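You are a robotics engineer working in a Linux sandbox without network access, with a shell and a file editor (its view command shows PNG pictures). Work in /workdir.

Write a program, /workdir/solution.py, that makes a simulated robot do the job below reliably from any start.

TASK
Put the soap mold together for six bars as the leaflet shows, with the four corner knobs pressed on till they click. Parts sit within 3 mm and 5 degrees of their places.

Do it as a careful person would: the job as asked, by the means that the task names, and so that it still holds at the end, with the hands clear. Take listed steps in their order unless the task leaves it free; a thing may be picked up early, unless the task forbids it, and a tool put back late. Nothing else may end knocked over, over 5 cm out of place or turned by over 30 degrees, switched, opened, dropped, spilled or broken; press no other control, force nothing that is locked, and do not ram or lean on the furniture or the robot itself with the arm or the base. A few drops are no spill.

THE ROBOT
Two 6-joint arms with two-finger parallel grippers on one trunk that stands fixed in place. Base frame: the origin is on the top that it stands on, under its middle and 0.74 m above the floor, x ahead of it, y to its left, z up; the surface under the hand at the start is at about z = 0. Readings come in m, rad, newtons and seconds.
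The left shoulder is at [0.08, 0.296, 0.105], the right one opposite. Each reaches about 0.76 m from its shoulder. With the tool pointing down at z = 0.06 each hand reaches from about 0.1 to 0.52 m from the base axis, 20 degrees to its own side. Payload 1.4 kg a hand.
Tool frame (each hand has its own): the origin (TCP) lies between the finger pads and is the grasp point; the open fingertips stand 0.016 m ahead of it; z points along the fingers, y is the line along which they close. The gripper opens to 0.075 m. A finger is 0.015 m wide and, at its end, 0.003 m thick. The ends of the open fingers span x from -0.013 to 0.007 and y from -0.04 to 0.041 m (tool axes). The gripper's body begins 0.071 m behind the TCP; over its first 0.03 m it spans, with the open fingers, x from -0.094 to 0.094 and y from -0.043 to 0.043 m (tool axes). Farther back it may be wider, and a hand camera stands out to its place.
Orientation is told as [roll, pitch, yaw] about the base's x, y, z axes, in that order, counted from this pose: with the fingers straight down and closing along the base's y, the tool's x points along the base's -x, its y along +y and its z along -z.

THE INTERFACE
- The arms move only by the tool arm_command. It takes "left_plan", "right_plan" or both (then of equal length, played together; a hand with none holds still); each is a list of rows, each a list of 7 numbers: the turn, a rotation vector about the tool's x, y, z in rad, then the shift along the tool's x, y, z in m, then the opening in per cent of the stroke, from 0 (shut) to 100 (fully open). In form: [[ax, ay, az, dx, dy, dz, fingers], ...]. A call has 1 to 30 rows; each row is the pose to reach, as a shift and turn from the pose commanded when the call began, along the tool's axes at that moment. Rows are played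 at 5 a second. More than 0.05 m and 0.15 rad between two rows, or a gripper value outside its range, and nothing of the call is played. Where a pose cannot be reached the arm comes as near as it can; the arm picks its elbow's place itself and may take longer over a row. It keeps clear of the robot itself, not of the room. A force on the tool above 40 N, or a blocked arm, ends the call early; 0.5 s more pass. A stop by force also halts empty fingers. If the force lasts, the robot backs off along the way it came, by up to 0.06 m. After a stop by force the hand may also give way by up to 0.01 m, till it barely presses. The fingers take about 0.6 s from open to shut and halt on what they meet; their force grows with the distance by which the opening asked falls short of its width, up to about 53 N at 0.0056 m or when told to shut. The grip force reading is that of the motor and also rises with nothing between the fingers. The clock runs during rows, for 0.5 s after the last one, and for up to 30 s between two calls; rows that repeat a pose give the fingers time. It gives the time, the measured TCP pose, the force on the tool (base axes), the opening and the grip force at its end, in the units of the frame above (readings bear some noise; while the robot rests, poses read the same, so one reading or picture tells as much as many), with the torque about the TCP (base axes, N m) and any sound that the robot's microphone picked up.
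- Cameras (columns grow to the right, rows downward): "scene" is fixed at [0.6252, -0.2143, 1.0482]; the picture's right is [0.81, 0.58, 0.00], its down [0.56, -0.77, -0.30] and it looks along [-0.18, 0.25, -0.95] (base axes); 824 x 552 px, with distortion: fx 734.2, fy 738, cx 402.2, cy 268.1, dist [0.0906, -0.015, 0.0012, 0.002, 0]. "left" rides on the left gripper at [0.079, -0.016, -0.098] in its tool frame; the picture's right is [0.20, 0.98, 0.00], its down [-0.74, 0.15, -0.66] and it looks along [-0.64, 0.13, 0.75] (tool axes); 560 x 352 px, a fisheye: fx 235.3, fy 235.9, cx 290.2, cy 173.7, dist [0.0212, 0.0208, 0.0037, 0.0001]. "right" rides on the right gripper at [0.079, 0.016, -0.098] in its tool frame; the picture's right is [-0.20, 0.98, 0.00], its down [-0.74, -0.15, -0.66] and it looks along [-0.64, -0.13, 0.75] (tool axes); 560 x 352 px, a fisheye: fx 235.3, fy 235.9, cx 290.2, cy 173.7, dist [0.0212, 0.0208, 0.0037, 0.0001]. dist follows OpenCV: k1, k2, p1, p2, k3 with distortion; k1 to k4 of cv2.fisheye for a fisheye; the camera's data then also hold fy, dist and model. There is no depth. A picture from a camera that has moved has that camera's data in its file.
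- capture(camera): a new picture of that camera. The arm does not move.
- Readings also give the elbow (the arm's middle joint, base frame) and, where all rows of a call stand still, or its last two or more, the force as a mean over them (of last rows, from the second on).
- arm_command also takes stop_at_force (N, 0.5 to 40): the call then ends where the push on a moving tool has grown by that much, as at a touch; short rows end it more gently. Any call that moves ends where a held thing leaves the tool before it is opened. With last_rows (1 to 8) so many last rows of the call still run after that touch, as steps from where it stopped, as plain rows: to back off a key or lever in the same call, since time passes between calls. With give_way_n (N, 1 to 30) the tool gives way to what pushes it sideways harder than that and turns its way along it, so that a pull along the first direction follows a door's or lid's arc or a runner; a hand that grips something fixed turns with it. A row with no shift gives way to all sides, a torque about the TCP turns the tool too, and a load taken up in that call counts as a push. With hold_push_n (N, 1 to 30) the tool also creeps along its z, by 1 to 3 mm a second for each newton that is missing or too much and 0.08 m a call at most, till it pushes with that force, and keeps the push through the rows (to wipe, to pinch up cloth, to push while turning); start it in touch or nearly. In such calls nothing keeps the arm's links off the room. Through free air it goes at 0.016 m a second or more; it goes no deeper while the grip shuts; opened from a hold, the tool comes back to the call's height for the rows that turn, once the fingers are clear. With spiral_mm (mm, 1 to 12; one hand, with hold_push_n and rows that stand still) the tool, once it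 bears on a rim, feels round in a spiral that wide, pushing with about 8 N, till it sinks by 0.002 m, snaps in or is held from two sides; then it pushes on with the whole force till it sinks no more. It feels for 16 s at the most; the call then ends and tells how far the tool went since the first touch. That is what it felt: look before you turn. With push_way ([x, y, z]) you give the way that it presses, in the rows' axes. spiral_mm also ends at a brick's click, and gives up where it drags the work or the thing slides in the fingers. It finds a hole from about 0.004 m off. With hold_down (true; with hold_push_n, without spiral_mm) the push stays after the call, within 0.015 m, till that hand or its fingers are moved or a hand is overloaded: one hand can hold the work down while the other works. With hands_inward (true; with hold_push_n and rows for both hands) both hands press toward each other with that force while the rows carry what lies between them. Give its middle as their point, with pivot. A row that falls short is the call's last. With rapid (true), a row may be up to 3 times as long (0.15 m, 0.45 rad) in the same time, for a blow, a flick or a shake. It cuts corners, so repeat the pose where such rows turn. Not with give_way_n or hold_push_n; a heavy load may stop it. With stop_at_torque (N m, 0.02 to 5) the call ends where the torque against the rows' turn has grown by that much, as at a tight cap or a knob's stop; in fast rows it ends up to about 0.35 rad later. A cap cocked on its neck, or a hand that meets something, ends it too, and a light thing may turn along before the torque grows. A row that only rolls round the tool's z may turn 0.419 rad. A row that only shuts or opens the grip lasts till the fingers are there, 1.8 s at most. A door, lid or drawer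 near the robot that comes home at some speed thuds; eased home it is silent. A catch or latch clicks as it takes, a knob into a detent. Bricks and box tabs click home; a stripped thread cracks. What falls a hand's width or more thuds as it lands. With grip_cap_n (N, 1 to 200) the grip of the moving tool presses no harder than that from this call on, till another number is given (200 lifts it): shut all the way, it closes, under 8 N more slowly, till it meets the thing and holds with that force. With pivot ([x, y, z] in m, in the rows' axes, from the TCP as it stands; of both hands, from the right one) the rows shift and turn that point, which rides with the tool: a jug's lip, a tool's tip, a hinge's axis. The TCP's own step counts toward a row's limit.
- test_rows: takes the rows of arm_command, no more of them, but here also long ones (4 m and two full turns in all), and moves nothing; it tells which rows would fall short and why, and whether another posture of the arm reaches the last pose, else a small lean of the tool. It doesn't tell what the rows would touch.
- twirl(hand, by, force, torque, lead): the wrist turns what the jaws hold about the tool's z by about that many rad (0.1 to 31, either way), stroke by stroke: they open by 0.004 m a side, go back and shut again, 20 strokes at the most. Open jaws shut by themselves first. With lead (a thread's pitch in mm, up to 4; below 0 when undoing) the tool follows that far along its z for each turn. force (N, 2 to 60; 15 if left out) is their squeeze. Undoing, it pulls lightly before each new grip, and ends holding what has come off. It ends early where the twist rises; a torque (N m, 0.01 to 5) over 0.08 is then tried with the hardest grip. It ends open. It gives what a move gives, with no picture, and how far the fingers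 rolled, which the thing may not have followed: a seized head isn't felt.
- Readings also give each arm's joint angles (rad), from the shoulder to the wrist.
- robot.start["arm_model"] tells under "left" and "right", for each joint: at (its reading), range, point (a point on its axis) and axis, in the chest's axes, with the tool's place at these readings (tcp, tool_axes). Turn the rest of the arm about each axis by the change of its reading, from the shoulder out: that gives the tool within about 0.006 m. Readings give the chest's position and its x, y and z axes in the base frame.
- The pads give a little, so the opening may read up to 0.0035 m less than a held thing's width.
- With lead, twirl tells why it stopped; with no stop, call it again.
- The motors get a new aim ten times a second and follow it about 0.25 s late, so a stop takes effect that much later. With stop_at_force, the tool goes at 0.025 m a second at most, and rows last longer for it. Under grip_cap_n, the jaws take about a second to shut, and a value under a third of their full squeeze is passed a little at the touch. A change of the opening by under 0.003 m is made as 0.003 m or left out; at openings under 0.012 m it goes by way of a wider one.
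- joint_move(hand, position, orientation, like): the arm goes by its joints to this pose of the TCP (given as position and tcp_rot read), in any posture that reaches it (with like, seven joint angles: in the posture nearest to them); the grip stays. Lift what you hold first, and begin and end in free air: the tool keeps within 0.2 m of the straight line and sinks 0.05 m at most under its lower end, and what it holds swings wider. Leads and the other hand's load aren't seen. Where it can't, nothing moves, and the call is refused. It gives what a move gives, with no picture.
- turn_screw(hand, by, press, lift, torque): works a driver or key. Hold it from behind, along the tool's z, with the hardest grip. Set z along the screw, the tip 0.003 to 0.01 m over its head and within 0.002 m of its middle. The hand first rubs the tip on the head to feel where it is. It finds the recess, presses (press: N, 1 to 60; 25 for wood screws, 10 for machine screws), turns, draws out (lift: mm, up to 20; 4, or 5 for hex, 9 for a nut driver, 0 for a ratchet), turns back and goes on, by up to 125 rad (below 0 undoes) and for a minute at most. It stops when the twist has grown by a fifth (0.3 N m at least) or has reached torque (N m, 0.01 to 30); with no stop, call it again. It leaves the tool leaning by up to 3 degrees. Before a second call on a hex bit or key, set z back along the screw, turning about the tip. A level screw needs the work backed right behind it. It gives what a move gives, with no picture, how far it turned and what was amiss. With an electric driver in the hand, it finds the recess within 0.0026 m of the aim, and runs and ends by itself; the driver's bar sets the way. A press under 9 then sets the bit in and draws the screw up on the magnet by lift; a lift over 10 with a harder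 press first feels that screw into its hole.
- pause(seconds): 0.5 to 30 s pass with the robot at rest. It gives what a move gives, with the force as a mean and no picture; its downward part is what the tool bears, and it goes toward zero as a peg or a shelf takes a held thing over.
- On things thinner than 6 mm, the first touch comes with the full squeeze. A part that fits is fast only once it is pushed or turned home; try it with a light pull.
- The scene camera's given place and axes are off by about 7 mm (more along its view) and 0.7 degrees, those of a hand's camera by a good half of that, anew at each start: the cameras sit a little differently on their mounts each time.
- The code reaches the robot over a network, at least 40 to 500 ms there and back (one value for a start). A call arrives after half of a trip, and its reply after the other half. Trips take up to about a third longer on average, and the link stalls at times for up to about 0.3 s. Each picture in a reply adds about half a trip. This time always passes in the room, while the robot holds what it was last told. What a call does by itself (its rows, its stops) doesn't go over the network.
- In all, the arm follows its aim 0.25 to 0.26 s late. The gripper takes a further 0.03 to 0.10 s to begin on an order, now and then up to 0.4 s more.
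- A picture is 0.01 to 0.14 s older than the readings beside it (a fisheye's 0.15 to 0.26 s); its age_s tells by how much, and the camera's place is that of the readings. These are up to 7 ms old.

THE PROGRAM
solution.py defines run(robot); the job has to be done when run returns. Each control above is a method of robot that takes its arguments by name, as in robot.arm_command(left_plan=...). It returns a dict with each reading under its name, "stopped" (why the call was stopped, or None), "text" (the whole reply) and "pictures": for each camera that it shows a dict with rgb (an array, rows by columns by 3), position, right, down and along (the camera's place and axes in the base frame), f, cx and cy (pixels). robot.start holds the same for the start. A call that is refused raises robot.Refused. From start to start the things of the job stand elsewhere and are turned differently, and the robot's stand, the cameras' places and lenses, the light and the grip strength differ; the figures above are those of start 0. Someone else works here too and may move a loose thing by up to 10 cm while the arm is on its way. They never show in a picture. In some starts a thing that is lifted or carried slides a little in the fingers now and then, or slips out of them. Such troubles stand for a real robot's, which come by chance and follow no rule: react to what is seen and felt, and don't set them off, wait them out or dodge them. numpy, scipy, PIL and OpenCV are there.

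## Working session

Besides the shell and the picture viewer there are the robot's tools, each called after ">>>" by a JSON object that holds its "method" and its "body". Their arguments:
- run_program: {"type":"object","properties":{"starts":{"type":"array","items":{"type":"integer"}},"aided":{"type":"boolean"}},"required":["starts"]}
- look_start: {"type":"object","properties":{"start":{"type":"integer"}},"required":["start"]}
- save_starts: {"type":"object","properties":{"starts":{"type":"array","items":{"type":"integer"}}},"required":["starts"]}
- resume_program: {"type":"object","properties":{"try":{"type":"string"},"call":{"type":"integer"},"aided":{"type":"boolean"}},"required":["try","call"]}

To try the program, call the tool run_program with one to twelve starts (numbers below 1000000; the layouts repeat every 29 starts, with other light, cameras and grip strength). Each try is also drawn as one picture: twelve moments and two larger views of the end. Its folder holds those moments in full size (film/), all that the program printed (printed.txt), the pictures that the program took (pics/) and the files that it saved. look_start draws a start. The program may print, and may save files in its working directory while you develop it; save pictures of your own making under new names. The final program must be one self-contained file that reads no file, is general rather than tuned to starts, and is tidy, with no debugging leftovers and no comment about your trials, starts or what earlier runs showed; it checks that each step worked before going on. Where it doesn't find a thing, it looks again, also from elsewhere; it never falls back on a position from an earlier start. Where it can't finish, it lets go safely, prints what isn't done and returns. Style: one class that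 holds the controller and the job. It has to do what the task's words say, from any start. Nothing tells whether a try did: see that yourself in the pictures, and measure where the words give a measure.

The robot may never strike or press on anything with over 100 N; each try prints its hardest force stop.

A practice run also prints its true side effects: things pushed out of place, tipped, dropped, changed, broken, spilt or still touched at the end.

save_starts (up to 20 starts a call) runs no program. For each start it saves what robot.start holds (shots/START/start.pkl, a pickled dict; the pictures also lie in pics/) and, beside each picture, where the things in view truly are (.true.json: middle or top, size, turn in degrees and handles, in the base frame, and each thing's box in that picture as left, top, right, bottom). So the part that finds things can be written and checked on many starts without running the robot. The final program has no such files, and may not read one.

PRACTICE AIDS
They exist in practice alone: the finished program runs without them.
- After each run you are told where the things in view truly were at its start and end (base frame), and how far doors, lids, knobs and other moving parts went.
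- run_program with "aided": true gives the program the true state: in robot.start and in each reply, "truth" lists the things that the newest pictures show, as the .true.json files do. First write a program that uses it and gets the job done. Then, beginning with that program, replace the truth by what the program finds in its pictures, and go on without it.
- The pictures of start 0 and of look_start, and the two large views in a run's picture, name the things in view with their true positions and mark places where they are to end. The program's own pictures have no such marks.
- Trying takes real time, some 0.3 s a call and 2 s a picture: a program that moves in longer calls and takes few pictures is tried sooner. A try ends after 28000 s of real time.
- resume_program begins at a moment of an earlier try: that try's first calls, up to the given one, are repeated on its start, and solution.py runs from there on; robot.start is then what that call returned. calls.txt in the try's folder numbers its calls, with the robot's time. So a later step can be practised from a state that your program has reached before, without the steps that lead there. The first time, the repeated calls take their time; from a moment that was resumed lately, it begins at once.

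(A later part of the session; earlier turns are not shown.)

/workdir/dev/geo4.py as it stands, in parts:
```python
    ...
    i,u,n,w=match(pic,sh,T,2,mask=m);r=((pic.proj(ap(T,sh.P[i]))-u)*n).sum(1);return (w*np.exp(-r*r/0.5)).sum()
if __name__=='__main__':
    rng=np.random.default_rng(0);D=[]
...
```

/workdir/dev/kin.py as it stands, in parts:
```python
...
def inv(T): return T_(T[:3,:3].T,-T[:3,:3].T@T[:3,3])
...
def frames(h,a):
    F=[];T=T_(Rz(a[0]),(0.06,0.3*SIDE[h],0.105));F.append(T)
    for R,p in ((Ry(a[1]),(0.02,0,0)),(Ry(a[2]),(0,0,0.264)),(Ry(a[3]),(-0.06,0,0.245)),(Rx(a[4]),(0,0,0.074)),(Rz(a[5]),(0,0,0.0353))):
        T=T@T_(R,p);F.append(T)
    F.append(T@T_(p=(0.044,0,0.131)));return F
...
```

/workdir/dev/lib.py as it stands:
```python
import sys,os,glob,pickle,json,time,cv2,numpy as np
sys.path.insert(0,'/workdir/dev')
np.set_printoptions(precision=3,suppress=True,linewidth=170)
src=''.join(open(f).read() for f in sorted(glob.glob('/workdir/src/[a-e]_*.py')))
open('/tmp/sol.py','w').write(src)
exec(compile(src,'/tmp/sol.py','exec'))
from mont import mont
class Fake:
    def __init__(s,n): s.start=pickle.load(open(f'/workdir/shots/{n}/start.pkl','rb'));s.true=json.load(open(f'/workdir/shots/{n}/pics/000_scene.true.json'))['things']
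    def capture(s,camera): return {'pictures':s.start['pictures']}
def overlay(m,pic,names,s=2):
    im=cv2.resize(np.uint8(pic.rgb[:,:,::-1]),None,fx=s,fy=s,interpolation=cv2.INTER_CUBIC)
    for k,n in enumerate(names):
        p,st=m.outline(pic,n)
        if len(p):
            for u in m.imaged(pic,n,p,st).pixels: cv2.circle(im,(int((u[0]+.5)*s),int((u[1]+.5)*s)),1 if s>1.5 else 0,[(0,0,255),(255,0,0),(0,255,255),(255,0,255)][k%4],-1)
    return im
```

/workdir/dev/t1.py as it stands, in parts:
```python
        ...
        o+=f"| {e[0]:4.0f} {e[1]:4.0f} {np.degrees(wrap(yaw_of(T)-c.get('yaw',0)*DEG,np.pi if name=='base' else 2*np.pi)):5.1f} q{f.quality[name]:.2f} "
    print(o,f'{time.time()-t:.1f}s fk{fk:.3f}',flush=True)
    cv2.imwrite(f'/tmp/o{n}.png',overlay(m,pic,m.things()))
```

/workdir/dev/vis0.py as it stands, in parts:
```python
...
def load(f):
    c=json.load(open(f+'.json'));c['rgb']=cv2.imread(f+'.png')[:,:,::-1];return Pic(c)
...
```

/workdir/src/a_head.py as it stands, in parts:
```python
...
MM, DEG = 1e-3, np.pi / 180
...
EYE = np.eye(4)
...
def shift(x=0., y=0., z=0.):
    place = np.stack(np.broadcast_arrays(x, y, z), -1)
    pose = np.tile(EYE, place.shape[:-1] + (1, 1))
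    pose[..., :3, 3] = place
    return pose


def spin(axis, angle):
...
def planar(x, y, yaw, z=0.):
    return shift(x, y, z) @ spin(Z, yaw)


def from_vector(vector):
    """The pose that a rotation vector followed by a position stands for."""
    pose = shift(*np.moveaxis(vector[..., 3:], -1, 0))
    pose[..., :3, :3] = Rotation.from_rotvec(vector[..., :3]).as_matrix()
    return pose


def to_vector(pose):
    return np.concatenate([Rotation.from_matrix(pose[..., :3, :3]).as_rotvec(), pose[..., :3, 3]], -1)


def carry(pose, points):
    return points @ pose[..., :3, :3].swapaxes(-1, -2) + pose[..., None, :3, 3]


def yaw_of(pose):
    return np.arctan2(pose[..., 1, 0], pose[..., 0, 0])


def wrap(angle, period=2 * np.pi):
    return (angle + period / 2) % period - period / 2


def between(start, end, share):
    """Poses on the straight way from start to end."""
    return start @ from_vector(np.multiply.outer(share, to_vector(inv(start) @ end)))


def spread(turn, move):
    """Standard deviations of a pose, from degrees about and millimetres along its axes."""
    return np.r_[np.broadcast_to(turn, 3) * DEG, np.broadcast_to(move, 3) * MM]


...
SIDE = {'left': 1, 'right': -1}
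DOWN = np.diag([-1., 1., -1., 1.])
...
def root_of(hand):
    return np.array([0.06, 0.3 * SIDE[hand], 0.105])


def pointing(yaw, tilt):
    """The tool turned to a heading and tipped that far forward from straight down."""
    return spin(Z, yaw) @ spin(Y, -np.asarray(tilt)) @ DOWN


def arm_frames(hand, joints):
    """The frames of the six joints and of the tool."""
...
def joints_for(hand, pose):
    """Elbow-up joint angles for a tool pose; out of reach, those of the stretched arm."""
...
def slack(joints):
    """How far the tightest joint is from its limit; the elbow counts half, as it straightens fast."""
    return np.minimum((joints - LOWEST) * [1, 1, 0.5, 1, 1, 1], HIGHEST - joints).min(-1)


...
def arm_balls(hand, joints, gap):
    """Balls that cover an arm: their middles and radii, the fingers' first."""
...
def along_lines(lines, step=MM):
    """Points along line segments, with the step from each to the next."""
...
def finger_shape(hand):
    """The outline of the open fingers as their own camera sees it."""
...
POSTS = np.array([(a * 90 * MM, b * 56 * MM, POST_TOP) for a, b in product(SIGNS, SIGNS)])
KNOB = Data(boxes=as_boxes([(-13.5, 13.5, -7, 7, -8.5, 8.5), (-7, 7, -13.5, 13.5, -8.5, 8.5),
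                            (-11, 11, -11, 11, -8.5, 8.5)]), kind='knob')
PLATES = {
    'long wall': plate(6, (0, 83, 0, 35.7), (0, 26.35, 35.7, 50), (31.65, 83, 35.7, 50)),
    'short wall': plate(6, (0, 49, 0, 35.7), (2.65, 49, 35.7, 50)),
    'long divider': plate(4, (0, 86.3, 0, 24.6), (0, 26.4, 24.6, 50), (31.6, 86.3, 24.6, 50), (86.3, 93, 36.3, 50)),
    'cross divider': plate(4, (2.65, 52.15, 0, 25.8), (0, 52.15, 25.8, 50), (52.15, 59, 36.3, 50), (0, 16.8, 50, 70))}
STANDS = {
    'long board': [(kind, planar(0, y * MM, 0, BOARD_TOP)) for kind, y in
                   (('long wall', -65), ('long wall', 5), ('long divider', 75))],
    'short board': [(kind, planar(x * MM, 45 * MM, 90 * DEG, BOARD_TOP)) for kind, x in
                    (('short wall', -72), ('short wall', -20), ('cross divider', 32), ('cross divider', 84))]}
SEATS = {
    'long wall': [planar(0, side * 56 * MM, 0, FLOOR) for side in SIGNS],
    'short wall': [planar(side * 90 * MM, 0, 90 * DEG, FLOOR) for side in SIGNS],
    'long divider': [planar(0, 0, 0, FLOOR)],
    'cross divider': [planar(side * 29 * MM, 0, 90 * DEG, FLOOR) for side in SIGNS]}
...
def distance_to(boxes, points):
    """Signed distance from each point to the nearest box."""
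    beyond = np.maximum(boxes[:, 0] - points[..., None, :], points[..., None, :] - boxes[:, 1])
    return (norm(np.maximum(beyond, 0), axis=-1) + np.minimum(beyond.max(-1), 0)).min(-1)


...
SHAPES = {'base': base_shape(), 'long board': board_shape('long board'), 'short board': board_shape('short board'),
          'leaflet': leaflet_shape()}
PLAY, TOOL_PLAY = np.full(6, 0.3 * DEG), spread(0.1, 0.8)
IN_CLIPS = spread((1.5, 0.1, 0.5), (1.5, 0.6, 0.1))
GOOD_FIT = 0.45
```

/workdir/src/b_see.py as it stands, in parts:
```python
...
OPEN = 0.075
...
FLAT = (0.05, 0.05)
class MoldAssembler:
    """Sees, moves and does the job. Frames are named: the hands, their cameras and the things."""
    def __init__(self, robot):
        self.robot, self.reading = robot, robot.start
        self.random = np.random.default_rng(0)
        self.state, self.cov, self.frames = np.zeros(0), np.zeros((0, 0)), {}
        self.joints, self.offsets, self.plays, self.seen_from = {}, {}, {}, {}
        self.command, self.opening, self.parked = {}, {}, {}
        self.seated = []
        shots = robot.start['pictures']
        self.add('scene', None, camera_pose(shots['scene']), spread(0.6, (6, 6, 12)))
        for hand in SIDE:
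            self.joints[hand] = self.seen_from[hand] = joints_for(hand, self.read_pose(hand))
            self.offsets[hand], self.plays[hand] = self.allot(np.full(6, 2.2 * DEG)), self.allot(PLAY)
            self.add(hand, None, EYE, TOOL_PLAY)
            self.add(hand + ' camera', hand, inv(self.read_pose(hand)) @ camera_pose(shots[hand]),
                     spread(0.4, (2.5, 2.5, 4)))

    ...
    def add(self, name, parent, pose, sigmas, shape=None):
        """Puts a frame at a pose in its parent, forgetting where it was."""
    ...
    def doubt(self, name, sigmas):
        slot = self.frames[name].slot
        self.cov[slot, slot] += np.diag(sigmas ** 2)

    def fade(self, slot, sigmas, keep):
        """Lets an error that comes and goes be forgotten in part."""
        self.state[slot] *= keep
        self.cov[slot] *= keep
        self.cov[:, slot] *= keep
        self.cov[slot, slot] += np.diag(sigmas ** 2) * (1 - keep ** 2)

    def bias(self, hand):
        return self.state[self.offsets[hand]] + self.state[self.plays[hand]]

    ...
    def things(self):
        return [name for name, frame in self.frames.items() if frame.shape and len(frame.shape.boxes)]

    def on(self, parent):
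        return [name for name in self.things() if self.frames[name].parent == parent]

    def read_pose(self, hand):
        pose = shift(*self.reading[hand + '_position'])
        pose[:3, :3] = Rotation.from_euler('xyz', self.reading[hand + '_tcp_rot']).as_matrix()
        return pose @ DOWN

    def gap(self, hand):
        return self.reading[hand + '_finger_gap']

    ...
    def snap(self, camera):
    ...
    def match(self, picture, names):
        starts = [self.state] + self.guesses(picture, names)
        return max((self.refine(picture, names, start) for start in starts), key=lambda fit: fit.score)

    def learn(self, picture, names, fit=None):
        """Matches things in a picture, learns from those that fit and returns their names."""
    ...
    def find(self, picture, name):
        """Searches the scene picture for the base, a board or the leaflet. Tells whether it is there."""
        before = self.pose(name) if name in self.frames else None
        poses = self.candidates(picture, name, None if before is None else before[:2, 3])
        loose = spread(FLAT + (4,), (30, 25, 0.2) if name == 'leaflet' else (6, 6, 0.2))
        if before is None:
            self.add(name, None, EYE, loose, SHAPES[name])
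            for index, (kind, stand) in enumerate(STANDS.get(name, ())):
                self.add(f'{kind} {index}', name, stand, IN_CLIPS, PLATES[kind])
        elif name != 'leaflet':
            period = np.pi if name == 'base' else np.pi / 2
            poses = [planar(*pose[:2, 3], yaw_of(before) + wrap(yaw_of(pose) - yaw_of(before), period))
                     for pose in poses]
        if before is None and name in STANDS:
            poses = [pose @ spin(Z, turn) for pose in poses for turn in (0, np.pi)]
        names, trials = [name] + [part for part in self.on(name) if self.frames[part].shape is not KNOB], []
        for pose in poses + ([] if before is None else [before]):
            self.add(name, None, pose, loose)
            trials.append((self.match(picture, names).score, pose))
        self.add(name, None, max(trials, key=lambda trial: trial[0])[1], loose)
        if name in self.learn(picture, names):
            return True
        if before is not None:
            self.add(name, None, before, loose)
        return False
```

```bash
cd /workdir; cat >> src/a_head.py <<'E'

# ---------------------------------------------------------------- grips

TILTS = np.arange(25, 56, 5) * DEG
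GRIP_AT = {'long wall': -0.048, 'short wall': -0.016, 'long divider': -0.05, 'cross divider': -0.03}
HALF_TURNS = spin(Z, np.array([0, np.pi]))
HOVER = 0.075
COMFORT = 0.2
PRESS_TILT = 10 * DEG


def plate_grips(kind):
    """Tool poses in a plate's frame, by end and tilt. From there the hand camera sees along the plate."""
    return HALF_TURNS[:, None] @ shift(GRIP_AT[kind], 0, 0.042) @ pointing(0, TILTS)


def facing(hand, places, tilt):
    """Tool poses at some places, heading away from the hand's shoulder."""
    away = places - root_of(hand)
    return shift(*np.moveaxis(places, -1, 0)) @ pointing(np.arctan2(away[..., Y], away[..., X]), tilt)


def rim_of(name):
    """Points round the foot of the base or of a board."""
    low, high = SHAPES[name].boxes[0]
    corners = np.array([(low[X], low[Y]), (high[X], low[Y]), (high[X], high[Y]), (low[X], high[Y])])
    corners = np.c_[corners, np.full(4, 0.008)]
    return np.r_[corners, along_lines(zip(corners, np.roll(corners, 1, 0)), 0.025)[0]]


def towed(base, post, moves, steps=10):
    """Where the base slides, step by step, while one of its posts is moved along straight lines."""
    grip, yaw, poses = carry(base, post[None])[:, :2], np.full(len(moves), yaw_of(base)), []
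    for _ in range(steps):
        lever = spin(Z, yaw)[:, :2, :2] @ post[:2]
        yaw = yaw + (lever[:, X] * moves[:, Y] - lever[:, Y] * moves[:, X]) / steps / (0.13 ** 2 + post[:2] @ post[:2])
        grip = grip + moves / steps
        poses.append(planar(*grip.T, yaw) @ shift(-post[X], -post[Y]))
    return np.stack(poses, 1)
E
cat > src/c_move.py <<'E'

    def family(self, name):
        return [name] + [part for part in self.on(name) if self.frames[part].shape is not KNOB]

    def look(self, hand, *needed, wide=False):
        """Takes a picture with a hand's camera and matches the needed things and what the hand holds."""
        picture = self.snap(hand)
        needed = list(needed) + self.on(hand)
        extra = [name for name in ('base', *STANDS) if wide and name not in needed]
        names = list(dict.fromkeys(part for name in needed + extra for part in self.family(name)))
        for name in names:
            self.doubt(name, IN_HAND if self.frames[name].parent == hand else CREEP)
        for _ in range(2):
            fit = self.match(picture, names)
            missing = [name for name in needed if fit.quality[name] < GOOD_FIT]
            if not missing:
                self.learn(picture, names, fit)
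                return picture
            for name in missing:
                self.doubt(name, 8 * IN_HAND if self.frames[name].parent == hand else spread(FLAT + (4,), (12, 12, 0)))
            self.fade(self.plays[hand], 2 * PLAY, 0.5)
        raise RuntimeError(f'the {missing[0]} is not where it was expected')

    def survey(self):
        """Parks both arms and finds the things again in the scene picture."""
        for hand in SIDE:
            self.park(hand)
        picture = self.snap('scene')
        for name in SHAPES:
            self.refind(picture, name)
        return picture

    def refind(self, picture, name):
        if name in self.frames:
            self.doubt(name, spread(FLAT + (1,), (3, 3, 0)))
            fit = self.match(picture, self.family(name))
            if fit.quality[name] > 0.65:
                self.learn(picture, self.family(name), fit)
                return
        if not self.find(picture, name):
            raise RuntimeError(f'the {name} cannot be found')

    # ------------------------------------------------------------ keeping clear

    def ease(self, hand, poses):
        return slack(joints_for(hand, poses) - self.bias(hand))

    def room_at(self, points, ignore=()):
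        """Distance from points to the nearest thing or fixed part of the robot, as far as it is under 5 cm."""
        columns = [(0, 0, 0.05, 9.)] + [(*root_of(hand)[:2], 0.05, 0.15) for hand in SIDE]
        room = np.min([np.maximum(norm(points[..., :2] - [x, y], axis=-1) - radius, points[..., Z] - height)
                       for x, y, radius, height in columns], 0)
        for name in self.things():
            if name not in ignore:
                boxes, local = self.frames[name].shape.boxes, carry(inv(self.pose(name)), points)
                gaps = distance_to(np.array([[boxes[:, 0].min(0), boxes[:, 1].max(0)]]), local)
                gaps[gaps < 0.1] = distance_to(boxes, local[gaps < 0.1])
                room = np.minimum(room, gaps)
        return room

    def clearance(self, hand, joints, gap=None, ignore=()):
        """How far an arm and its load are from everything else at each of some true joint angles."""
        middles, radii = arm_balls(hand, joints, self.gap(hand) if gap is None else gap)
        tool = arm_frames(hand, joints)[..., 6, :, :]
        for name in self.on(hand):
            boxes = self.frames[name].shape.boxes
            (x0, y0, z0), (x1, y1, z1) = boxes[:, 0].min(0), boxes[:, 1].max(0)
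            hull = np.array(list(product(np.linspace(x0, x1, 9), (y0, y1), (z0, z1))))
            middles = np.concatenate([middles, carry(tool @ self.pose(name, hand), hull)], -2)
            radii = np.r_[radii, np.zeros(len(hull))]
        other = 'left' if hand == 'right' else 'right'
        others, other_radii = arm_balls(other, self.joints[other] + self.bias(other), self.gap(other))
        apart = (norm(middles[..., None, :] - others, axis=-1) - other_radii).min(-1) - 0.02
        room = np.minimum(self.room_at(middles, list(ignore) + self.on(hand)), np.minimum(apart, middles[..., Z]))
        if 'leaflet' in self.frames:
            room = np.minimum(room, 0.12 - carry(inv(self.pose('leaflet')), middles)[..., Y])
        return (room - radii).min(-1)

    def route(self, hand, start, end, margin=0.025):
        """A way through joint space that keeps clear, directly or over random via points."""
        def dense(corners):
            legs = [np.linspace(a, b, int(abs((b - a) * [2, 2, 1.5, 1, 1, 1]).max() / 0.06) + 2)
                    for a, b in zip(corners, corners[1:])]
            return np.concatenate([legs[0]] + [leg[1:] for leg in legs[1:]])

        def is_clear(way):
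            places = arm_frames(hand, way)[:, 6, :3, 3]
            from_ends = norm(places[:, None] - places[[0, -1]], axis=2)
            needed = np.minimum(margin, (at_ends - 2 * MM + 0.15 * from_ends).min(1))
            return slack(way - self.bias(hand)).min() > least_slack and (self.clearance(hand, way) > needed).all()

        def raised(joints, height):
            pose = arm_frames(hand, joints)[6]
            inward = (root_of(hand) - pose[:3, 3]) * [1, 1, 0] * self.random.uniform(0, 0.3)
            return joints_for(hand, shift(*inward + [0, 0, height]) @ pose)

        ends = np.array([start, end])
        at_ends, least_slack = self.clearance(hand, ends), min(0.05, slack(ends - self.bias(hand)).min() - 0.01)
        options = [[start, end]]
        for count in range(150):
            up = [raised(joints, self.random.uniform(0.01, 0.04 + count * MM)) for joints in ends]
            middle = (up[0] + up[1]) / 2 + self.random.normal(0, count / 300, 6) + [0, -count / 300, 0, 0, 0, 0]
            options.append([start, up[0], middle, up[1], end])
        for corners in options:
            way = dense(corners)
            if is_clear(way[::4]) and is_clear(way) if len(way) % 4 == 1 else is_clear(way):
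                return way
        raise RuntimeError(f'the {hand} arm finds no clear way')

    # ------------------------------------------------------------ moving

    def note(self, reply):
        self.reading = reply
        self.joints = {hand: joints_for(hand, self.read_pose(hand)) for hand in SIDE}

    def send(self, hand, poses, **options):
        """Commands tool poses, one a row, in the robot's own uncorrected terms."""
        for first in range(0, len(poses), 30):
            part = poses[first:first + 30]
            rows = np.c_[to_vector(inv(self.command[hand]) @ part), np.full(len(part), self.opening[hand])]
            self.note(self.robot.arm_command(**{hand + '_plan': rows.tolist()}, **options))
            self.command[hand] = part[-1]
            if self.reading['stopped']:
                self.command[hand] = self.read_pose(hand)
                self.adrift.add(hand)
                raise RuntimeError(f"the {hand} arm was stopped: {self.reading['stopped']}")

    def synchronise(self, hand):
        """In free air, makes the commanded pose a known one."""
        pose, (q1, q2, q3, q4, q5, q6), side = self.read_pose(hand), self.joints[hand].tolist(), -SIDE[hand]
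        self.note(self.robot.joint_move(
            hand=hand, position=pose[:3, 3].tolist(), like=[side * q1, q2, 0, q3, q4, side * q5 + np.pi / 2, side * q6],
            orientation=Rotation.from_matrix((pose @ DOWN)[:3, :3]).as_euler('xyz').tolist()))
        self.command[hand] = pose
        self.adrift.discard(hand)

    def aim(self, hand, poses):
        """The joint readings at which the tool truly has these poses."""
        return joints_for(hand, poses @ inv(from_vector(self.state[self.frames[hand].slot]))) - self.bias(hand)

    def follow(self, hand, joints, step=0.03, rest=2):
        """Commands a way of joint readings in rows of about the given length, then rests for some rows."""
        poses = np.r_[self.command[hand][None], arm_frames(hand, joints)[:, 6]]
        rows = []
        for start, end in zip(poses, poses[1:]):
            move = to_vector(inv(start) @ end)
            count = int(max(norm(move[:3]) / 4, norm(move[3:])) / step) + 1
            rows.extend(between(start, end, np.arange(1, count + 1) / count))
        self.send(hand, np.array(rows + rows[-1:] * rest))

    def travel_to_joints(self, hand, end):
        if hand in self.adrift:
            self.synchronise(hand)
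        way = self.route(hand, self.joints[hand] + self.bias(hand), end)
        self.trim[hand] = np.zeros(6)
        self.follow(hand, np.r_[way[2:-1:2], way[-1:]] - self.bias(hand))

    def travel(self, hand, goal):
        """Brings a tool to a true pose by a clear way, with the other arm out of the way."""
        self.park('left' if hand == 'right' else 'right')
        if self.ease(hand, goal) < 0:
            raise RuntimeError(f'the {hand} hand cannot reach its goal')
        self.travel_to_joints(hand, self.aim(hand, goal) + self.bias(hand))

    def park(self, hand):
        if abs(self.joints[hand] - self.homes[hand]).max() > 0.1:
            self.travel_to_joints(hand, self.homes[hand] + self.bias(hand))

    def glide(self, hand, goal, step=0.008, rest=2):
        """Moves a tool straight to a true pose."""
        self.follow(hand, self.aim(hand, goal[None]) + self.trim[hand], step, rest)

    def settle(self, hand, goal, tolerance=0.7 * MM, rounds=4):
        """Glides to a true pose and makes up for the joints' friction until the readings agree."""
        for _ in range(rounds):
            self.glide(hand, goal)
            miss = (self.pose(hand) - goal)[:3, 3]
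            if norm(miss * [1, 1, 0.4]) < tolerance and norm(to_vector(inv(goal) @ self.pose(hand))[:3]) < 0.6 * DEG:
                return
            self.trim[hand] = np.clip(self.trim[hand] + 0.8 * (self.aim(hand, goal) - self.joints[hand]), -0.02, 0.02)

    def relax(self, hand):
        """Commands the pose that the hand has, so that it stops pushing."""
        self.trim[hand] = np.zeros(6)
        self.follow(hand, self.joints[hand][None], 0.008)

    def rise(self, hand, height, step=0.012):
        """Moves a tool straight up, and back towards the shoulder as far as its reach demands."""
        pose = self.pose(hand)
        inward = (root_of(hand) - pose[:3, 3]) * [1, 1, 0]
        goals = shift(*(np.outer(np.linspace(0, 0.2, 21), inward) + [0, 0, height]).T) @ pose
        self.glide(hand, goals[np.argmax(self.ease(hand, goals) > min(0.05, self.ease(hand, pose)))], step)

    def set_gap(self, hand, gap):
        self.opening[hand] = 100 * gap / OPEN
        self.send(hand, np.tile(self.command[hand], (4, 1, 1)))

    def prepare(self):
        """Calibrates the hand cameras by the open fingers and folds both arms up, away from the table."""
        for hand in SIDE:
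            self.opening[hand], self.trim[hand] = 100, np.zeros(6)
            self.homes[hand] = np.array([self.joints[hand][0], -0.55, 1.7, 1.35, 0, 0])
            self.synchronise(hand)
            self.follow(hand, np.linspace(self.joints[hand], self.homes[hand], 10)[1:])
            self.add(hand + ' fingers', hand, EYE, spread(0, 0.1), finger_shape(hand))
            self.learn(self.snap(hand), [hand + ' fingers'])
E
python3 - <<'E'
s=open('/workdir/src/b_see.py').read()
s=s.replace("self.command, self.opening, self.parked = {}, {}, {}","self.command, self.opening, self.trim, self.homes, self.adrift = {}, {}, {}, {}, set()")
s=s.replace("names, trials = [name] + [part for part in self.on(name) if self.frames[part].shape is not KNOB], []","names, trials = self.family(name), []")
open('/workdir/src/b_see.py','w').write(s)
s=open('/workdir/src/a_head.py').read()
s=s.replace("GOOD_FIT = 0.45\n","IN_HAND, CREEP = spread((0.3, 0.6, 0.3), (0.6, 0.3, 0.6)), spread((0, 0, 0.1), (0.2, 0.2, 0))\nGOOD_FIT = 0.45\n")
open('/workdir/src/a_head.py','w').write(s)
s=open('/workdir/src/c_move.py').read()
s=s.replace("if is_clear(way[::4]) and is_clear(way) if len(way) % 4 == 1 else is_clear(way):","if is_clear(np.r_[way[:-1:5], way[-1:]]) and is_clear(way):")
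open('/workdir/src/c_move.py','w').write(s)
E
cat > src/d_job.py <<'E'

    # ------------------------------------------------------------ planning

    def waiting(self, kind):
        """The plates of a kind that are not in the mold yet."""
        return [name for name in self.things() if name.startswith(kind) and self.frames[name].parent != 'base']

    def free_seats(self, kind):
        taken = [self.frames[name].rest[:3, 3] for name in self.on('base') if name.startswith(kind)]
        return [seat for seat in SEATS[kind] if all(norm(seat[:3, 3] - place) > 0.01 for place in taken)]

    def plate_ease(self, hand, kind, poses):
        """How easily a hand holds a plate at, and hovering over, some poses: by pose, end and tilt."""
        tools = poses[..., None, None, :, :] @ plate_grips(kind)
        return np.minimum(self.ease(hand, tools), self.ease(hand, shift(z=HOVER) @ tools)) - 0.1 * abs(TILTS - 35 * DEG)

    def pull_needed(self):
        """The shortest shift of the long board after which a hand takes its plates easily, and that hand."""
        board, parts = self.pose('long board'), self.family('long board')[1:]
        hand = min(SIDE, key=lambda hand: norm(root_of(hand) - board[:3, 3]))
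        if not parts:
            return EYE, hand
        inward = yaw_of(board) if (root_of(hand) - board[:3, 3]) @ board[:3, X] > 0 else yaw_of(board) + np.pi
        length, heading = (part.ravel() for part in np.meshgrid(np.arange(0, 0.2, 0.01), np.arange(-25, 26, 5) * DEG))
        moves = shift(length * np.cos(inward + heading), length * np.sin(inward + heading))
        ease = np.min([self.plate_ease(hand, part[:-2], moves @ self.pose(part))[..., TILTS < 46 * DEG].max((1, 2))
                       for part in parts], 0)
        if ease[0] > COMFORT / 2:
            return EYE, hand
        room = self.room_at(carry(moves @ board, rim_of('long board')), self.family('long board') + self.family('base'))
        merit = np.minimum(ease, COMFORT) - 0.3 * length + 8 * np.minimum(room.min(1), 0.025) - 0.01 * abs(heading)
        return moves[merit.argmax()], hand

    def workability(self, bases, pull):
        """How easily the hardest of the remaining steps is done, for some poses of the base."""
        worst = np.full(len(bases), np.inf)
        for kind in SEATS:
            parts = [(pull if self.frames[name].parent == 'long board' else EYE) @ self.pose(name)
                     for name in self.waiting(kind) if self.frames[name].parent in STANDS]
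            fetch = {hand: self.plate_ease(hand, kind, np.array(parts)).max(1).min(0) if parts else 1 for hand in SIDE}
            for seat in self.free_seats(kind):
                worst = np.minimum(worst, np.max([np.minimum(self.plate_ease(hand, kind, bases @ seat), fetch[hand])
                                                  for hand in SIDE], (0, 2, 3)))
        tops = carry(bases, POSTS + [0, 0, 0.04])
        press = np.max([self.ease(hand, facing(hand, tops, PRESS_TILT)) for hand in SIDE], 0).min(1)
        return np.minimum(worst, press + 0.08)

    def base_room(self, bases, pull=EYE):
        """How far the base is from other things, the place where the long board is to go, and the table's sides."""
        rim = carry(bases, rim_of('base'))
        board = distance_to(SHAPES['long board'].boxes[:1], carry(inv(pull @ self.pose('long board')), rim))
        room = np.minimum(self.room_at(rim, ['base'] + self.on('base')), np.minimum(board, 0.355 - abs(rim[..., Y])))
        return room.min(-1)

    def plan_tow(self, pull):
        """The tow by one post that brings the base nearest to a good place: hand, grip on the base and way."""
        base = self.pose('base')
        places = np.array(list(product(np.arange(0.24, 0.6, 0.02), np.arange(-0.26, 0.3, 0.02), np.arange(18) * 10 * DEG)))
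        places = places[self.base_room(planar(*places.T), pull) > 0.025]
        merit = self.workability(planar(*places.T), pull)
        places = places[merit >= min(merit.max() - 0.03, COMFORT + 0.03)]
        moves = np.array(list(product(np.arange(-0.3, 0.31, 0.02), repeat=2)))
        moves = moves[(norm(moves, axis=1) > 0.025) & (norm(moves, axis=1) < 0.3)]
        options = []
        for post in POSTS:
            ways = towed(base, post, moves)
            off = np.hypot(norm(ways[:, -1, None, :2, 3] - places[:, :2], axis=2),
                           0.25 * wrap(yaw_of(ways[:, -1])[:, None] - places[:, 2], np.pi))
            costs = np.sort(off, 1)[:, :6].mean(1) + 0.05 * norm(moves, axis=1)
            options += [(cost, post, way) for cost, way in zip(costs, ways)]
        least_room = min(self.base_room(base) - 2 * MM, 0.015)
        for _, post, way in sorted(options, key=lambda option: option[0])[:600]:
            if self.base_room(way).min() > least_room:
                found = self.post_grip(post, way)
                if found:
                    return (*found, way)
        raise RuntimeError('there is no way to bring the base within reach')

    def post_grip(self, post, way):
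        """A hand and a grip on a post with which it can follow the base along a way, or None."""
        base = self.pose('base')
        grips = shift(*(post - 2 * MM * np.sign(post))[:2], 0.057) @ pointing(
            np.arange(4)[:, None] * 90 * DEG, np.arange(0, 46, 5) * DEG).reshape(-1, 4, 4)
        poses = np.r_[(shift(z=0.055) @ base)[None], base[None], way[2::3], shift(z=0.05) @ way[-1:]]
        options = [(ease - 0.1 * grip[Z, X] ** 2, hand, grip) for hand in SIDE
                   for ease, grip in zip(np.minimum(self.ease(hand, poses[:, None] @ grips).min(0), 0.35), grips)]
        for ease, hand, grip in sorted(options, key=lambda option: -option[0]):
            joints = joints_for(hand, poses @ grip)
            if (ease > 0.12 and self.clearance(hand, joints[:2], 0.06).min() > 0.008
                    and self.clearance(hand, joints, 0.03, self.family('base')).min() > 0.02):
                return hand, grip
        return None

    def plan_plate(self, kind):
        """The easiest way to move a plate of a kind into the mold: hand, plate, grip and seat."""
        options = []
        for hand, part, seat in product(SIDE, self.waiting(kind), self.free_seats(kind)):
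            fetch = self.plate_ease(hand, kind, self.pose(part))
            place = self.plate_ease(hand, kind, self.pose('base') @ seat)
            for end, way, tilt in product(range(2), range(2), range(len(TILTS))):
                ease = min(fetch[end, tilt], place[way, tilt])
                options.append((min(ease, 0.3) - 0.15 * abs(TILTS[tilt] - 35 * DEG), hand, part, end, way, tilt, seat))
        for ease, hand, part, end, way, tilt, seat in sorted(options, key=lambda option: -option[0]):
            grips = plate_grips(kind)[:, tilt]
            tools = np.array([self.pose(part) @ grips[end], self.pose('base') @ seat @ grips[way]])
            if ease > 0 and self.clearance(hand, joints_for(hand, tools), 0.02, [part]).min() > 2 * MM:
                return hand, part, grips[end], seat @ HALF_TURNS[way] @ HALF_TURNS[end]
        raise RuntimeError(f'no hand reaches both a {kind} and its place')

    # ------------------------------------------------------------ making room to work

    def reach_for(self, hand, name, grip, gap, height=0.055):
        """Opens the fingers and brings them down to a grip on a thing, looking from above and from close by."""
        parent = self.frames[name].parent
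        watched = [parent, name] if parent else [name]
        self.opening[hand] = 100 * gap / OPEN
        self.travel(hand, shift(z=height) @ self.pose(name) @ grip)
        self.look(hand, *watched, wide=True)
        self.glide(hand, shift(z=0.6 * height) @ self.pose(name) @ grip)
        self.look(hand, *watched)
        self.settle(hand, self.pose(name) @ grip, 1.2 * MM, 3)

    def close_on(self, hand, name, width):
        self.set_gap(hand, 0)
        if not width - 3.5 * MM < self.gap(hand) < width + 3 * MM:
            raise RuntimeError(f'the {hand} hand has not got hold of the {name}')

    def bring_base(self):
        """Tows the base by its posts until the remaining steps are within easy reach."""
        for count in range(6):
            pull, _ = self.pull_needed()
            base = self.pose('base')[None]
            if self.workability(base, pull)[0] > COMFORT - 0.03 * (count + 1) and (
                    pull is EYE or self.base_room(base, pull)[0] > 0.008):
                return
            hand, grip, way = self.plan_tow(pull)
            self.reach_for(hand, 'base', grip, 0.06)
            self.close_on(hand, 'base', 0.024)
            tools = shift(z=0.004) @ way @ grip
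            move = (tools[-1] - tools[0])[:3, 3]
            tools = np.r_[tools, shift(*move / norm(move) * 0.028) @ tools[-1:]]
            self.follow(hand, self.aim(hand, tools), 0.012, 3)
            self.relax(hand)
            self.set_gap(hand, 0.05)
            self.add('base', None, way[-1], spread(FLAT + (8,), (15, 15, 0.2)))
            self.rise(hand, 0.05)
            self.park(hand)
            self.refind(self.snap('scene'), 'base')
        raise RuntimeError('the base does not come within reach')

    def bring_board(self):
        """Draws the long board within reach by one of its plates, which jams in its clips when it is leant."""
        for lean in (8, 10, 12, 14):
            pull, hand = self.pull_needed()
            if pull is EYE:
                return
            options = []
            for part, turn, tilt in product(self.family('long board')[1:], HALF_TURNS, np.arange(30, 61, 3) * DEG):
                grip = turn @ shift(0.012 - self.frames[part].shape.half, 0, 0.042) @ pointing(0, tilt)
                tool = self.pose(part) @ grip
                ease = min(self.ease(hand, tool), self.ease(hand, shift(z=0.035) @ tool) + 0.03, 0.15)
                options.append((ease - 0.2 * tilt, part, grip))
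            _, part, grip = max(options, key=lambda option: option[0])
            self.reach_for(hand, part, grip, 0.04, 0.035)
            self.close_on(hand, part, self.frames[part].shape.thickness)
            self.board_home = self.pose('long board') if self.board_home is None else self.board_home
            plate, move = self.pose(part), pull[:3, 3]
            leant = plate @ spin(X, lean * DEG * np.sign(self.pose(part, 'long board')[Y, 3])) @ grip
            shares = np.linspace(0, 1 + 0.02 / norm(move), 8)
            tools = shift(*np.outer(move, shares)) @ leant @ spin(Y, -np.minimum(shares, 0.5) * 20 * DEG)
            self.follow(hand, self.aim(hand, tools), 0.008, 3)
            self.glide(hand, pull @ plate @ grip @ spin(Y, -10 * DEG))
            self.relax(hand)
            self.set_gap(hand, 0.03)
            self.add('long board', None, pull @ self.pose('long board'), spread(FLAT + (4,), (15, 10, 0.2)))
            self.doubt(part, spread(0, (10, 0, 0)))
            self.rise(hand, 0.05)
            self.park(hand)
            self.refind(self.snap('scene'), 'long board')
        raise RuntimeError('the long board does not come within reach')

    # ------------------------------------------------------------ the plates

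    def fit_plate(self, kind):
        hand, part, grip, seat = self.plan_plate(kind)
        board = self.frames[part].parent
        self.reach_for(hand, part, grip, 0.034)
        held = self.pose(part, hand)
        self.close_on(hand, part, PLATES[kind].thickness)
        self.relax(hand)
        squared = to_vector(held @ grip) * [0, 1, 0, 1, 0, 1]
        self.add(part, hand, from_vector(squared) @ inv(grip), spread((1.2, 2, 1.2), (2.5, 1.5, 2.5)))
        self.doubt(board, spread(FLAT + (1,), (2, 2, 0)))
        self.rise(hand, 0.025, 0.005)
        self.rise(hand, HOVER - 0.02)
        self.insert(hand, part, seat)

    def insert(self, hand, part, seat):
        def tool(height, offset=EYE):
            return self.pose('base') @ seat @ shift(z=height) @ offset @ inv(self.pose(part, hand))

        def ends():
            half = self.frames[part].shape.half
            return carry(inv(seat) @ self.pose(part, 'base'), np.array([[-half, 0, 0], [half, 0, 0]]))

        self.travel(hand, tool(HOVER))
        self.look(hand, 'base')
        for _ in range(3):
            self.settle(hand, tool(0.056))
            self.look(hand, 'base')
            print('   aligned', (ends() / MM).round(1).tolist())
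            if abs(ends()[:, :2]).max() < 0.8 * MM:
                break
        stuck = 0
        while stuck < 4:
            height = ends()[:, Z].mean()
            if height < 1.5 * MM:
                break
            rows = np.arange(1, 25 if stuck else 9)
            size = (0, 3, 5, 7)[stuck] * MM * np.sin(np.pi * rows / len(rows)) ** 0.5
            sway = shift(size * np.sin(rows * 2 * np.pi / 12), size * np.sin(rows * 2 * np.pi / 7.5),
                         -0.012 * np.minimum(rows / 8, 1))
            self.follow(hand, self.aim(hand, tool(max(height, 0.006), sway)) + self.trim[hand], 0.03)
            if stuck:
                self.look(hand, 'base')
            print('   down', stuck, (ends() / MM).round(1).tolist())
            stuck = 0 if height - ends()[:, Z].mean() > 4 * MM else stuck + 1
        self.look(hand, 'base')
        print('   end', (ends() / MM).round(1).tolist())
        if ends()[:, Z].max() > 4 * MM:
            raise RuntimeError(f'the {part} does not go in')
        self.relax(hand)
        self.set_gap(hand, 0.02)
        self.add(part, 'base', seat, spread((1, 0.3, 0.5), (0.7, 0.7, 0.4)))
        self.rise(hand, 0.06)

    def run(self):
        self.board_home = None
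        self.prepare()
        self.survey()
        self.bring_base()
        self.bring_board()
        for kind in SEATS:
            while self.waiting(kind):
                self.fit_plate(kind)
E
cat > src/e_tail.py <<'E'


def run(robot):
    MoldAssembler(robot).run()
E
cat > dev/t4.py <<'E'
from lib import *
import matplotlib
def truthworld(n):
    r=Fake(n);m=MoldAssembler(r);t0=json.load(open(f'/workdir/shots/{n}/pics/000_scene.true.json'))['things']
    pic=m.snap('scene')
    for name in ('long board','short board','base'): m.find(pic,name)
    lf=[x for x in t0 if 'leaflet' in x['name']]
    m.add('leaflet',None,planar(*lf[0]['centre'][:2],lf[0].get('yaw',0)*DEG) if lf else planar(0.64,0.22,-90*DEG),spread(0,0),SHAPES['leaflet'])
    for k,x in enumerate([x for x in t0 if 'knob' in x['name']]): m.add(f'knob {k}',None,shift(*x['centre']),spread(0,0),KNOB)
    for h in SIDE: m.joints[h]=np.array([m.joints[h][0],-0.55,1.7,1.35,0,0])
    return m
if __name__=='__main__':
  for n in map(int,sys.argv[1:]):
    m=truthworld(n);t=time.time();pull,h=m.pull_needed();o=f'{n} pull {pull[:2,3]} '
    f=lambda T:f'({T[0,3]:.2f},{T[1,3]:.2f},{wrap(yaw_of(T),np.pi)/DEG:.0f})'
    for c in range(5):
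        b=m.pose('base')[None];w=m.workability(b,pull)[0];room=m.base_room(b,pull)[0];o+=f'{f(b[0])} w{w:.2f} r{room*1000:.0f} '
        if w>COMFORT-0.03*(c+1) and (pull is EYE or room>0.008): break
        try: hand,grip,way=m.plan_tow(pull)
        except RuntimeError as e: o+=str(e);break
        o+=f'[{hand[0]} t{np.arcsin(-grip[2,0])/DEG:.0f}] ';m.add('base',None,way[-1],spread(0,0))
    print(o,f'{time.time()-t:.1f}s',flush=True)
E
cd dev; sed -i '/import matplotlib/d' t4.py; export OMP_NUM_THREADS=1 OPENBLAS_NUM_THREADS=1; (python3 t4.py $(seq 0 14) > /tmp/a.txt 2>&1 & python3 t4.py $(seq 15 28) > /tmp/b.txt 2>&1; wait); cat /tmp/a.txt /tmp/b.txt
```

```text
0 pull [-0.16  -0.005] (0.54,0.00,84) w-0.03 r-2 [r t30] (0.37,-0.20,81) w0.11 r32 [r t15] (0.34,-0.19,-89) w0.40 r51  2.1s
1 pull [-0.14   0.007] (0.51,0.08,-62) w0.02 r-2 [r t40] (0.45,-0.20,-70) w0.05 r27 [r t25] (0.38,-0.18,-82) w0.30 r50  2.0s
2 pull [0. 0.] (0.31,0.22,-1) w0.12 r45 [l t-0] (0.32,0.18,10) w0.38 r65  1.0s
3 pull [-0.19  -0.007] (0.48,0.03,7) w0.05 r-2 [r t45] (0.43,-0.17,-46) w0.05 r34 [r t15] (0.36,-0.19,-19) w0.30 r55  2.1s
4 pull [-0.16   0.001] (0.54,0.01,71) w-0.03 r-2 [r t30] (0.38,-0.19,83) w0.04 r42 [r t15] (0.36,-0.19,-90) w0.35 r48  2.1s
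5 pull [-0.14   0.009] (0.50,0.05,19) w0.05 r-2 [r t35] (0.44,-0.13,74) w-0.03 r22 [r t20] (0.38,-0.19,-79) w0.33 r43  2.2s
6 pull [-0.149 -0.015] (0.51,0.05,-56) w0.03 r-2 [r t35] (0.44,-0.17,-72) w0.06 r36 [r t25] (0.37,-0.17,89) w0.30 r43  2.1s
7 pull [-0.14  0.01] (0.50,0.01,-4) w-0.03 r-2 [r t45] (0.45,-0.21,-53) w0.05 r16 [r t15] (0.38,-0.19,-79) w0.34 r41  2.3s
8 pull [-0.139  0.019] (0.49,0.07,-34) w0.03 r-2 [l t25] (0.50,-0.07,-12) w-0.04 r-2 [r t10] (0.33,-0.22,5) w-0.03 r50 [r t5] (0.27,-0.18,-18) w0.28 r35  6.6s
9 pull [-0.139 -0.013] (0.49,0.01,69) w-0.03 r-2 [r t25] (0.40,-0.19,-89) w0.21 r56  1.1s
10 pull [-0.14   0.007] (0.51,-0.01,-11) w-0.03 r-2 [r t40] (0.40,-0.20,-66) w0.29 r25  1.0s
11 pull [-0.11   0.001] (0.45,0.08,-79) w0.02 r-2 [r t25] (0.50,-0.13,-52) w0.01 r14 [r t25] (0.37,-0.19,89) w0.32 r45  2.6s
12 pull [-0.188 -0.027] (0.48,-0.00,-60) w0.04 r-2 [r t25] (0.45,-0.18,-65) w0.05 r7 [r t15] (0.38,-0.18,89) w0.28 r32  2.3s
13 pull [-0.16  -0.011] (0.47,0.00,74) w-0.03 r-2 [r t20] (0.46,-0.19,-74) w0.04 r2 [r t15] (0.39,-0.17,-64) w0.28 r42  2.3s
14 pull [-0.119 -0.013] (0.53,0.00,-88) w-0.03 r-2 [r t25] (0.41,-0.20,-89) w0.12 r46 [r t20] (0.39,-0.19,-79) w0.30 r47  2.1s
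15 pull [-0.11  -0.004] (0.48,0.01,2) w-0.03 r-2 [l t35] (0.45,-0.04,-7) w0.03 r-2 [r t40] (0.41,-0.20,-47) w0.14 r22  4.1s
16 pull [-0.13  -0.008] (0.51,0.08,-2) w-0.03 r-2 there is no way to bring the base within reach 2.3s
17 pull [-0.109 -0.015] (0.50,0.07,-90) w-0.03 r-2 [r t30] (0.46,-0.19,-69) w0.03 r33 [r t25] (0.35,-0.20,-30) w0.34 r32  2.3s
18 pull [-0.16  -0.009] (0.50,0.04,69) w-0.03 r-2 [r t30] (0.40,-0.21,-84) w0.26 r29  1.0s
19 pull [-0.189 -0.019] (0.51,0.10,-10) w-0.03 r-2 [l t45] (0.50,0.02,-30) w0.05 r-2 [r t25] (0.47,-0.07,-3) w-0.03 r-2 [r t40] (0.41,-0.21,-45) w0.11 r14  6.7s
20 pull [-0.16  -0.006] (0.52,0.09,10) w-0.03 r-2 [r t35] (0.47,-0.15,41) w-0.03 r6 [r t35] (0.33,-0.20,88) w0.39 r38  3.1s
21 pull [-0.139 -0.018] (0.51,0.06,58) w-0.03 r-2 [r t25] (0.46,-0.16,-82) w0.03 r14 [r t15] (0.39,-0.16,-67) w0.29 r34  2.2s
22 pull [0. 0.] (0.32,0.23,21) w0.39 r19  0.0s
23 pull [-0.16   0.001] (0.50,0.09,-13) w-0.03 r-2 there is no way to bring the base within reach 2.5s
24 pull [-0.16   0.005] (0.50,0.06,-15) w-0.03 r-2 [r t25] (0.47,-0.00,-1) w-0.03 r-2 there is no way to bring the base within reach 5.3s
25 pull [0. 0.] (0.42,0.21,88) w-0.03 r29 [l t10] (0.37,0.18,80) w0.29 r39  1.0s
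26 pull [-0.139 -0.018] (0.49,0.09,-16) w-0.03 r-2 [l t40] (0.47,0.01,-39) w0.04 r-2 [r t30] (0.44,-0.20,-59) w0.05 r18 [r t15] (0.38,-0.19,-81) w0.32 r43  4.5s
27 pull [-0.148 -0.022] (0.49,0.02,69) w-0.03 r-2 [r t25] (0.40,-0.19,-87) w0.25 r48  0.9s
28 pull [-0.19  -0.006] (0.51,0.02,-75) w0.03 r-2 [r t25] (0.42,-0.20,-80) w0.22 r30  1.0s
```

```bash
cd /workdir; python3 - <<'E'
s=open('src/a_head.py').read()
i=s.index('def towed(')
s=s[:i]+'''def towed(base, post, moves, steps=8):
    """Where the base slides, step by step, while a post is moved straight: by (x, y, sense of the grip's twist)."""
    grip, yaw, poses = carry(base, post[None])[:, :2], np.full(len(moves), yaw_of(base)), []
    step = moves[:, :2] / steps
    for _ in range(steps):
        lever = spin(Z, yaw)[:, :2, :2] @ post[:2]
        trail = (lever[:, X] * step[:, Y] - lever[:, Y] * step[:, X]) / (0.13 ** 2 + post[:2] @ post[:2])
        yaw, grip = yaw + trail + 1.2 * moves[:, 2] * norm(step, axis=1), grip + step
        poses.append(planar(*grip.T, yaw) @ shift(-post[X], -post[Y]))
    return np.stack(poses, 1)
'''
s=s.replace("PRESS_TILT = 10 * DEG","PRESS_TILTS = np.array([10, 14, 18, 22]) * DEG")
open('src/a_head.py','w').write(s)
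s=open('src/d_job.py').read()
s=s.replace("facing(hand, tops, PRESS_TILT)","facing(hand, tops, PRESS_TILTS[-1])").replace("np.minimum(worst, press + 0.08)","np.minimum(worst, press)")
s=s.replace("merit = np.minimum(ease, COMFORT) - 0.3","merit = np.minimum(ease, 0.8 * COMFORT) - 0.3")
i=s.index("        moves = np.array(list(product(np.arange(-0.3, 0.31");j=s.index("    def plan_plate")
s=s[:i]+'''        moves = np.array(list(product(np.arange(-0.3, 0.31, 0.025), np.arange(-0.3, 0.31, 0.025), (-1, 0, 1))))
        moves = moves[(norm(moves[:, :2], axis=1) > 0.02) & (norm(moves[:, :2], axis=1) < 0.31)]
        options = []
        for post in POSTS:
            ways = towed(base, post, moves)
            off = np.hypot(norm(ways[:, -1, None, :2, 3] - places[:, :2], axis=2),
                           0.25 * wrap(yaw_of(ways[:, -1])[:, None] - places[:, 2], np.pi))
            costs = np.sort(off, 1)[:, :6].mean(1) + 0.05 * norm(moves[:, :2], axis=1) + 0.01 * abs(moves[:, 2])
            some = np.argsort(costs)[:400]
            costs = costs[some] + 3 * np.maximum(0.015 - self.base_room(ways[some]), 0).max(1)
            options += [(cost, post, way, twist) for cost, way, twist in zip(costs, ways[some], moves[some, 2])]
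        for _, post, way, twist in sorted(options, key=lambda option: option[0]):
            about = shift(*post)
            leads = way @ about @ spin(Z, twist * np.minimum(np.arange(1, len(way) + 1) * 10, 22) * DEG) @ inv(about)
            hand, grip = self.post_grip(post, leads)
            if hand:
                return hand, grip, leads, way[-1]
        raise RuntimeError('there is no way to bring the base within reach')

    def post_grip(self, post, way):
        """A hand and a grip on a post with which it can follow the base along a way."""
        base = self.pose('base')
        grips = shift(*(post - 2 * MM * np.sign(post))[:2], 0.057) @ pointing(
            np.arange(4)[:, None] * 90 * DEG, np.arange(0, 51, 5) * DEG).reshape(-1, 4, 4)
        poses = np.r_[(shift(z=0.05) @ base)[None], base[None], way[1::3], shift(z=0.03) @ way[-1:]]
        options = [(min(ease, 0.3) - 0.2 * grip[Z, X] ** 2, hand, grip) for hand in SIDE
                   for ease, grip in zip(self.ease(hand, poses[:, None] @ grips).min(0), grips) if ease > 0.1]
        for _, hand, grip in sorted(options, key=lambda option: -option[0]):
            joints = joints_for(hand, poses @ grip)
            if (self.clearance(hand, joints[:2], 0.05).min() > 0.008
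                    and self.clearance(hand, joints, 0.03, self.family('base')).min() > 0.015):
                return hand, grip
        return None, None

'''+s[j:]
s=s.replace("hand, grip, way = self.plan_tow(pull)","hand, grip, way, end = self.plan_tow(pull)").replace("self.add('base', None, way[-1],","self.add('base', None, end,").replace("self.reach_for(hand, 'base', grip, 0.06)","self.reach_for(hand, 'base', grip, 0.05, 0.05)")
open('src/d_job.py','w').write(s)
s=open('dev/t4.py').read()
s=s.replace("hand,grip,way=m","hand,grip,way,end=m").replace("None,way[-1]","None,end").replace("] ';m.add","] {m.base_room(way).min()*1000:.0f} ';m.add")
open('dev/t4.py','w').write(s)
E
cd dev; export OMP_NUM_THREADS=1 OPENBLAS_NUM_THREADS=1; (python3 t4.py $(seq 0 14) > /tmp/a.txt 2>&1 & python3 t4.py $(seq 15 28) > /tmp/b.txt 2>&1; wait); cat /tmp/a.txt /tmp/b.txt
```

```text
0 pull [-0.15  -0.005] (0.54,0.00,84) w-0.03 r-2 [r t25] -2 (0.42,-0.16,-81) w0.36 r33  1.9s
1 pull [-0.14   0.007] (0.51,0.08,-62) w-0.03 r-2 [r t35] 19 (0.45,-0.19,-70) w0.32 r32  1.9s
2 pull [0. 0.] (0.31,0.22,-1) w0.12 r45 [l t-0] 48 (0.30,0.19,11) w0.35 r61  1.7s
3 pull [-0.19  -0.007] (0.48,0.03,7) w-0.03 r-2 [r t45] 17 (0.43,-0.18,-49) w0.34 r38  2.1s
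4 pull [-0.15   0.001] (0.54,0.01,71) w-0.03 r-2 [r t25] -2 (0.42,-0.18,-78) w0.35 r49  2.0s
5 pull [-0.14  -0.003] (0.50,0.05,19) w-0.03 r-2 [r t50] 8 (0.44,-0.16,-21) w0.16 r47  2.1s
6 pull [-0.139 -0.014] (0.51,0.05,-56) w-0.03 r-2 [r t30] 16 (0.44,-0.18,-72) w0.37 r48  2.0s
7 pull [-0.14  -0.002] (0.50,0.01,-4) w-0.03 r-2 [r t45] 16 (0.46,-0.17,-48) w0.13 r51 [r t5] 43 (0.42,-0.18,-40) w0.37 r43  3.6s
8 pull [-0.14   0.007] (0.49,0.07,-34) w-0.03 r-2 [r t35] 15 (0.42,-0.17,-67) w0.38 r51  2.0s
9 pull [-0.129 -0.012] (0.49,0.01,69) w-0.03 r-2 [r t45] 21 (0.43,-0.15,-69) w0.39 r49  1.9s
10 pull [-0.13   0.007] (0.51,-0.01,-11) w-0.03 r-2 [r t45] 20 (0.41,-0.18,-61) w0.39 r44  2.0s
11 pull [-0.1    0.001] (0.45,0.08,-79) w-0.03 r-2 [r t20] 48 (0.45,-0.17,-77) w0.30 r44  2.0s
12 pull [-0.178 -0.026] (0.48,-0.00,-60) w-0.03 r-2 [r t20] 16 (0.45,-0.20,-67) w0.34 r22  1.8s
13 pull [-0.15 -0.01] (0.47,0.00,74) w-0.03 r-2 [r t40] 13 (0.45,-0.18,-68) w0.34 r9  1.8s
14 pull [-0.119 -0.013] (0.53,0.00,-88) w-0.03 r-2 [r t25] -2 (0.45,-0.18,-69) w0.36 r40  1.8s
15 pull [-0.11  -0.004] (0.48,0.01,2) w-0.03 r-2 [r t40] 22 (0.42,-0.17,-47) w0.37 r56  2.1s
16 pull [-0.12  -0.007] (0.51,0.08,-2) w-0.03 r-2 [r t50] -3 (0.48,-0.18,-34) w-0.03 r47 [r t50] 29 (0.43,-0.20,-40) w0.35 r29  3.6s
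17 pull [-0.109 -0.015] (0.50,0.07,-90) w-0.03 r-2 [r t25] 21 (0.46,-0.19,-69) w0.29 r38  2.0s
18 pull [-0.15  -0.009] (0.50,0.04,69) w-0.03 r-2 [r t45] 29 (0.45,-0.16,-62) w0.32 r49  1.9s
19 pull [-0.179 -0.018] (0.51,0.10,-10) w-0.03 r-2 [l t45] -2 (0.43,-0.12,-63) w0.38 r15  2.1s
20 pull [-0.15  -0.006] (0.52,0.09,10) w-0.03 r-2 [l t50] 18 (0.44,-0.11,-46) w0.15 r35  2.0s
21 pull [-0.139 -0.018] (0.51,0.06,58) w-0.03 r-2 [r t15] 16 (0.45,-0.18,-80) w0.18 r32  2.1s
22 pull [0. 0.] (0.32,0.23,21) w0.39 r19  0.0s
23 pull [-0.16   0.001] (0.50,0.09,-13) w-0.03 r-2 [l t40] -2 (0.41,-0.10,-64) w0.39 r-2 [r t10] 2 (0.43,-0.20,-33) w0.34 r34  4.1s
24 pull [-0.15   0.005] (0.50,0.06,-15) w-0.03 r-2 [r t50] 16 (0.47,-0.17,-55) w0.15 r49  2.1s
25 pull [0. 0.] (0.42,0.21,88) w-0.03 r29 [l t15] 30 (0.41,0.19,81) w0.29 r40  2.1s
26 pull [-0.129 -0.017] (0.49,0.09,-16) w-0.03 r-2 [r t50] 6 (0.44,-0.16,-60) w0.33 r63  2.0s
27 pull [-0.138 -0.02 ] (0.49,0.02,69) w-0.03 r-2 [r t40] 33 (0.44,-0.18,-62) w0.38 r41  1.8s
28 pull [-0.19  -0.006] (0.51,0.02,-75) w-0.03 r-2 [l t35] 19 (0.45,-0.18,-72) w0.33 r13  1.8s
```

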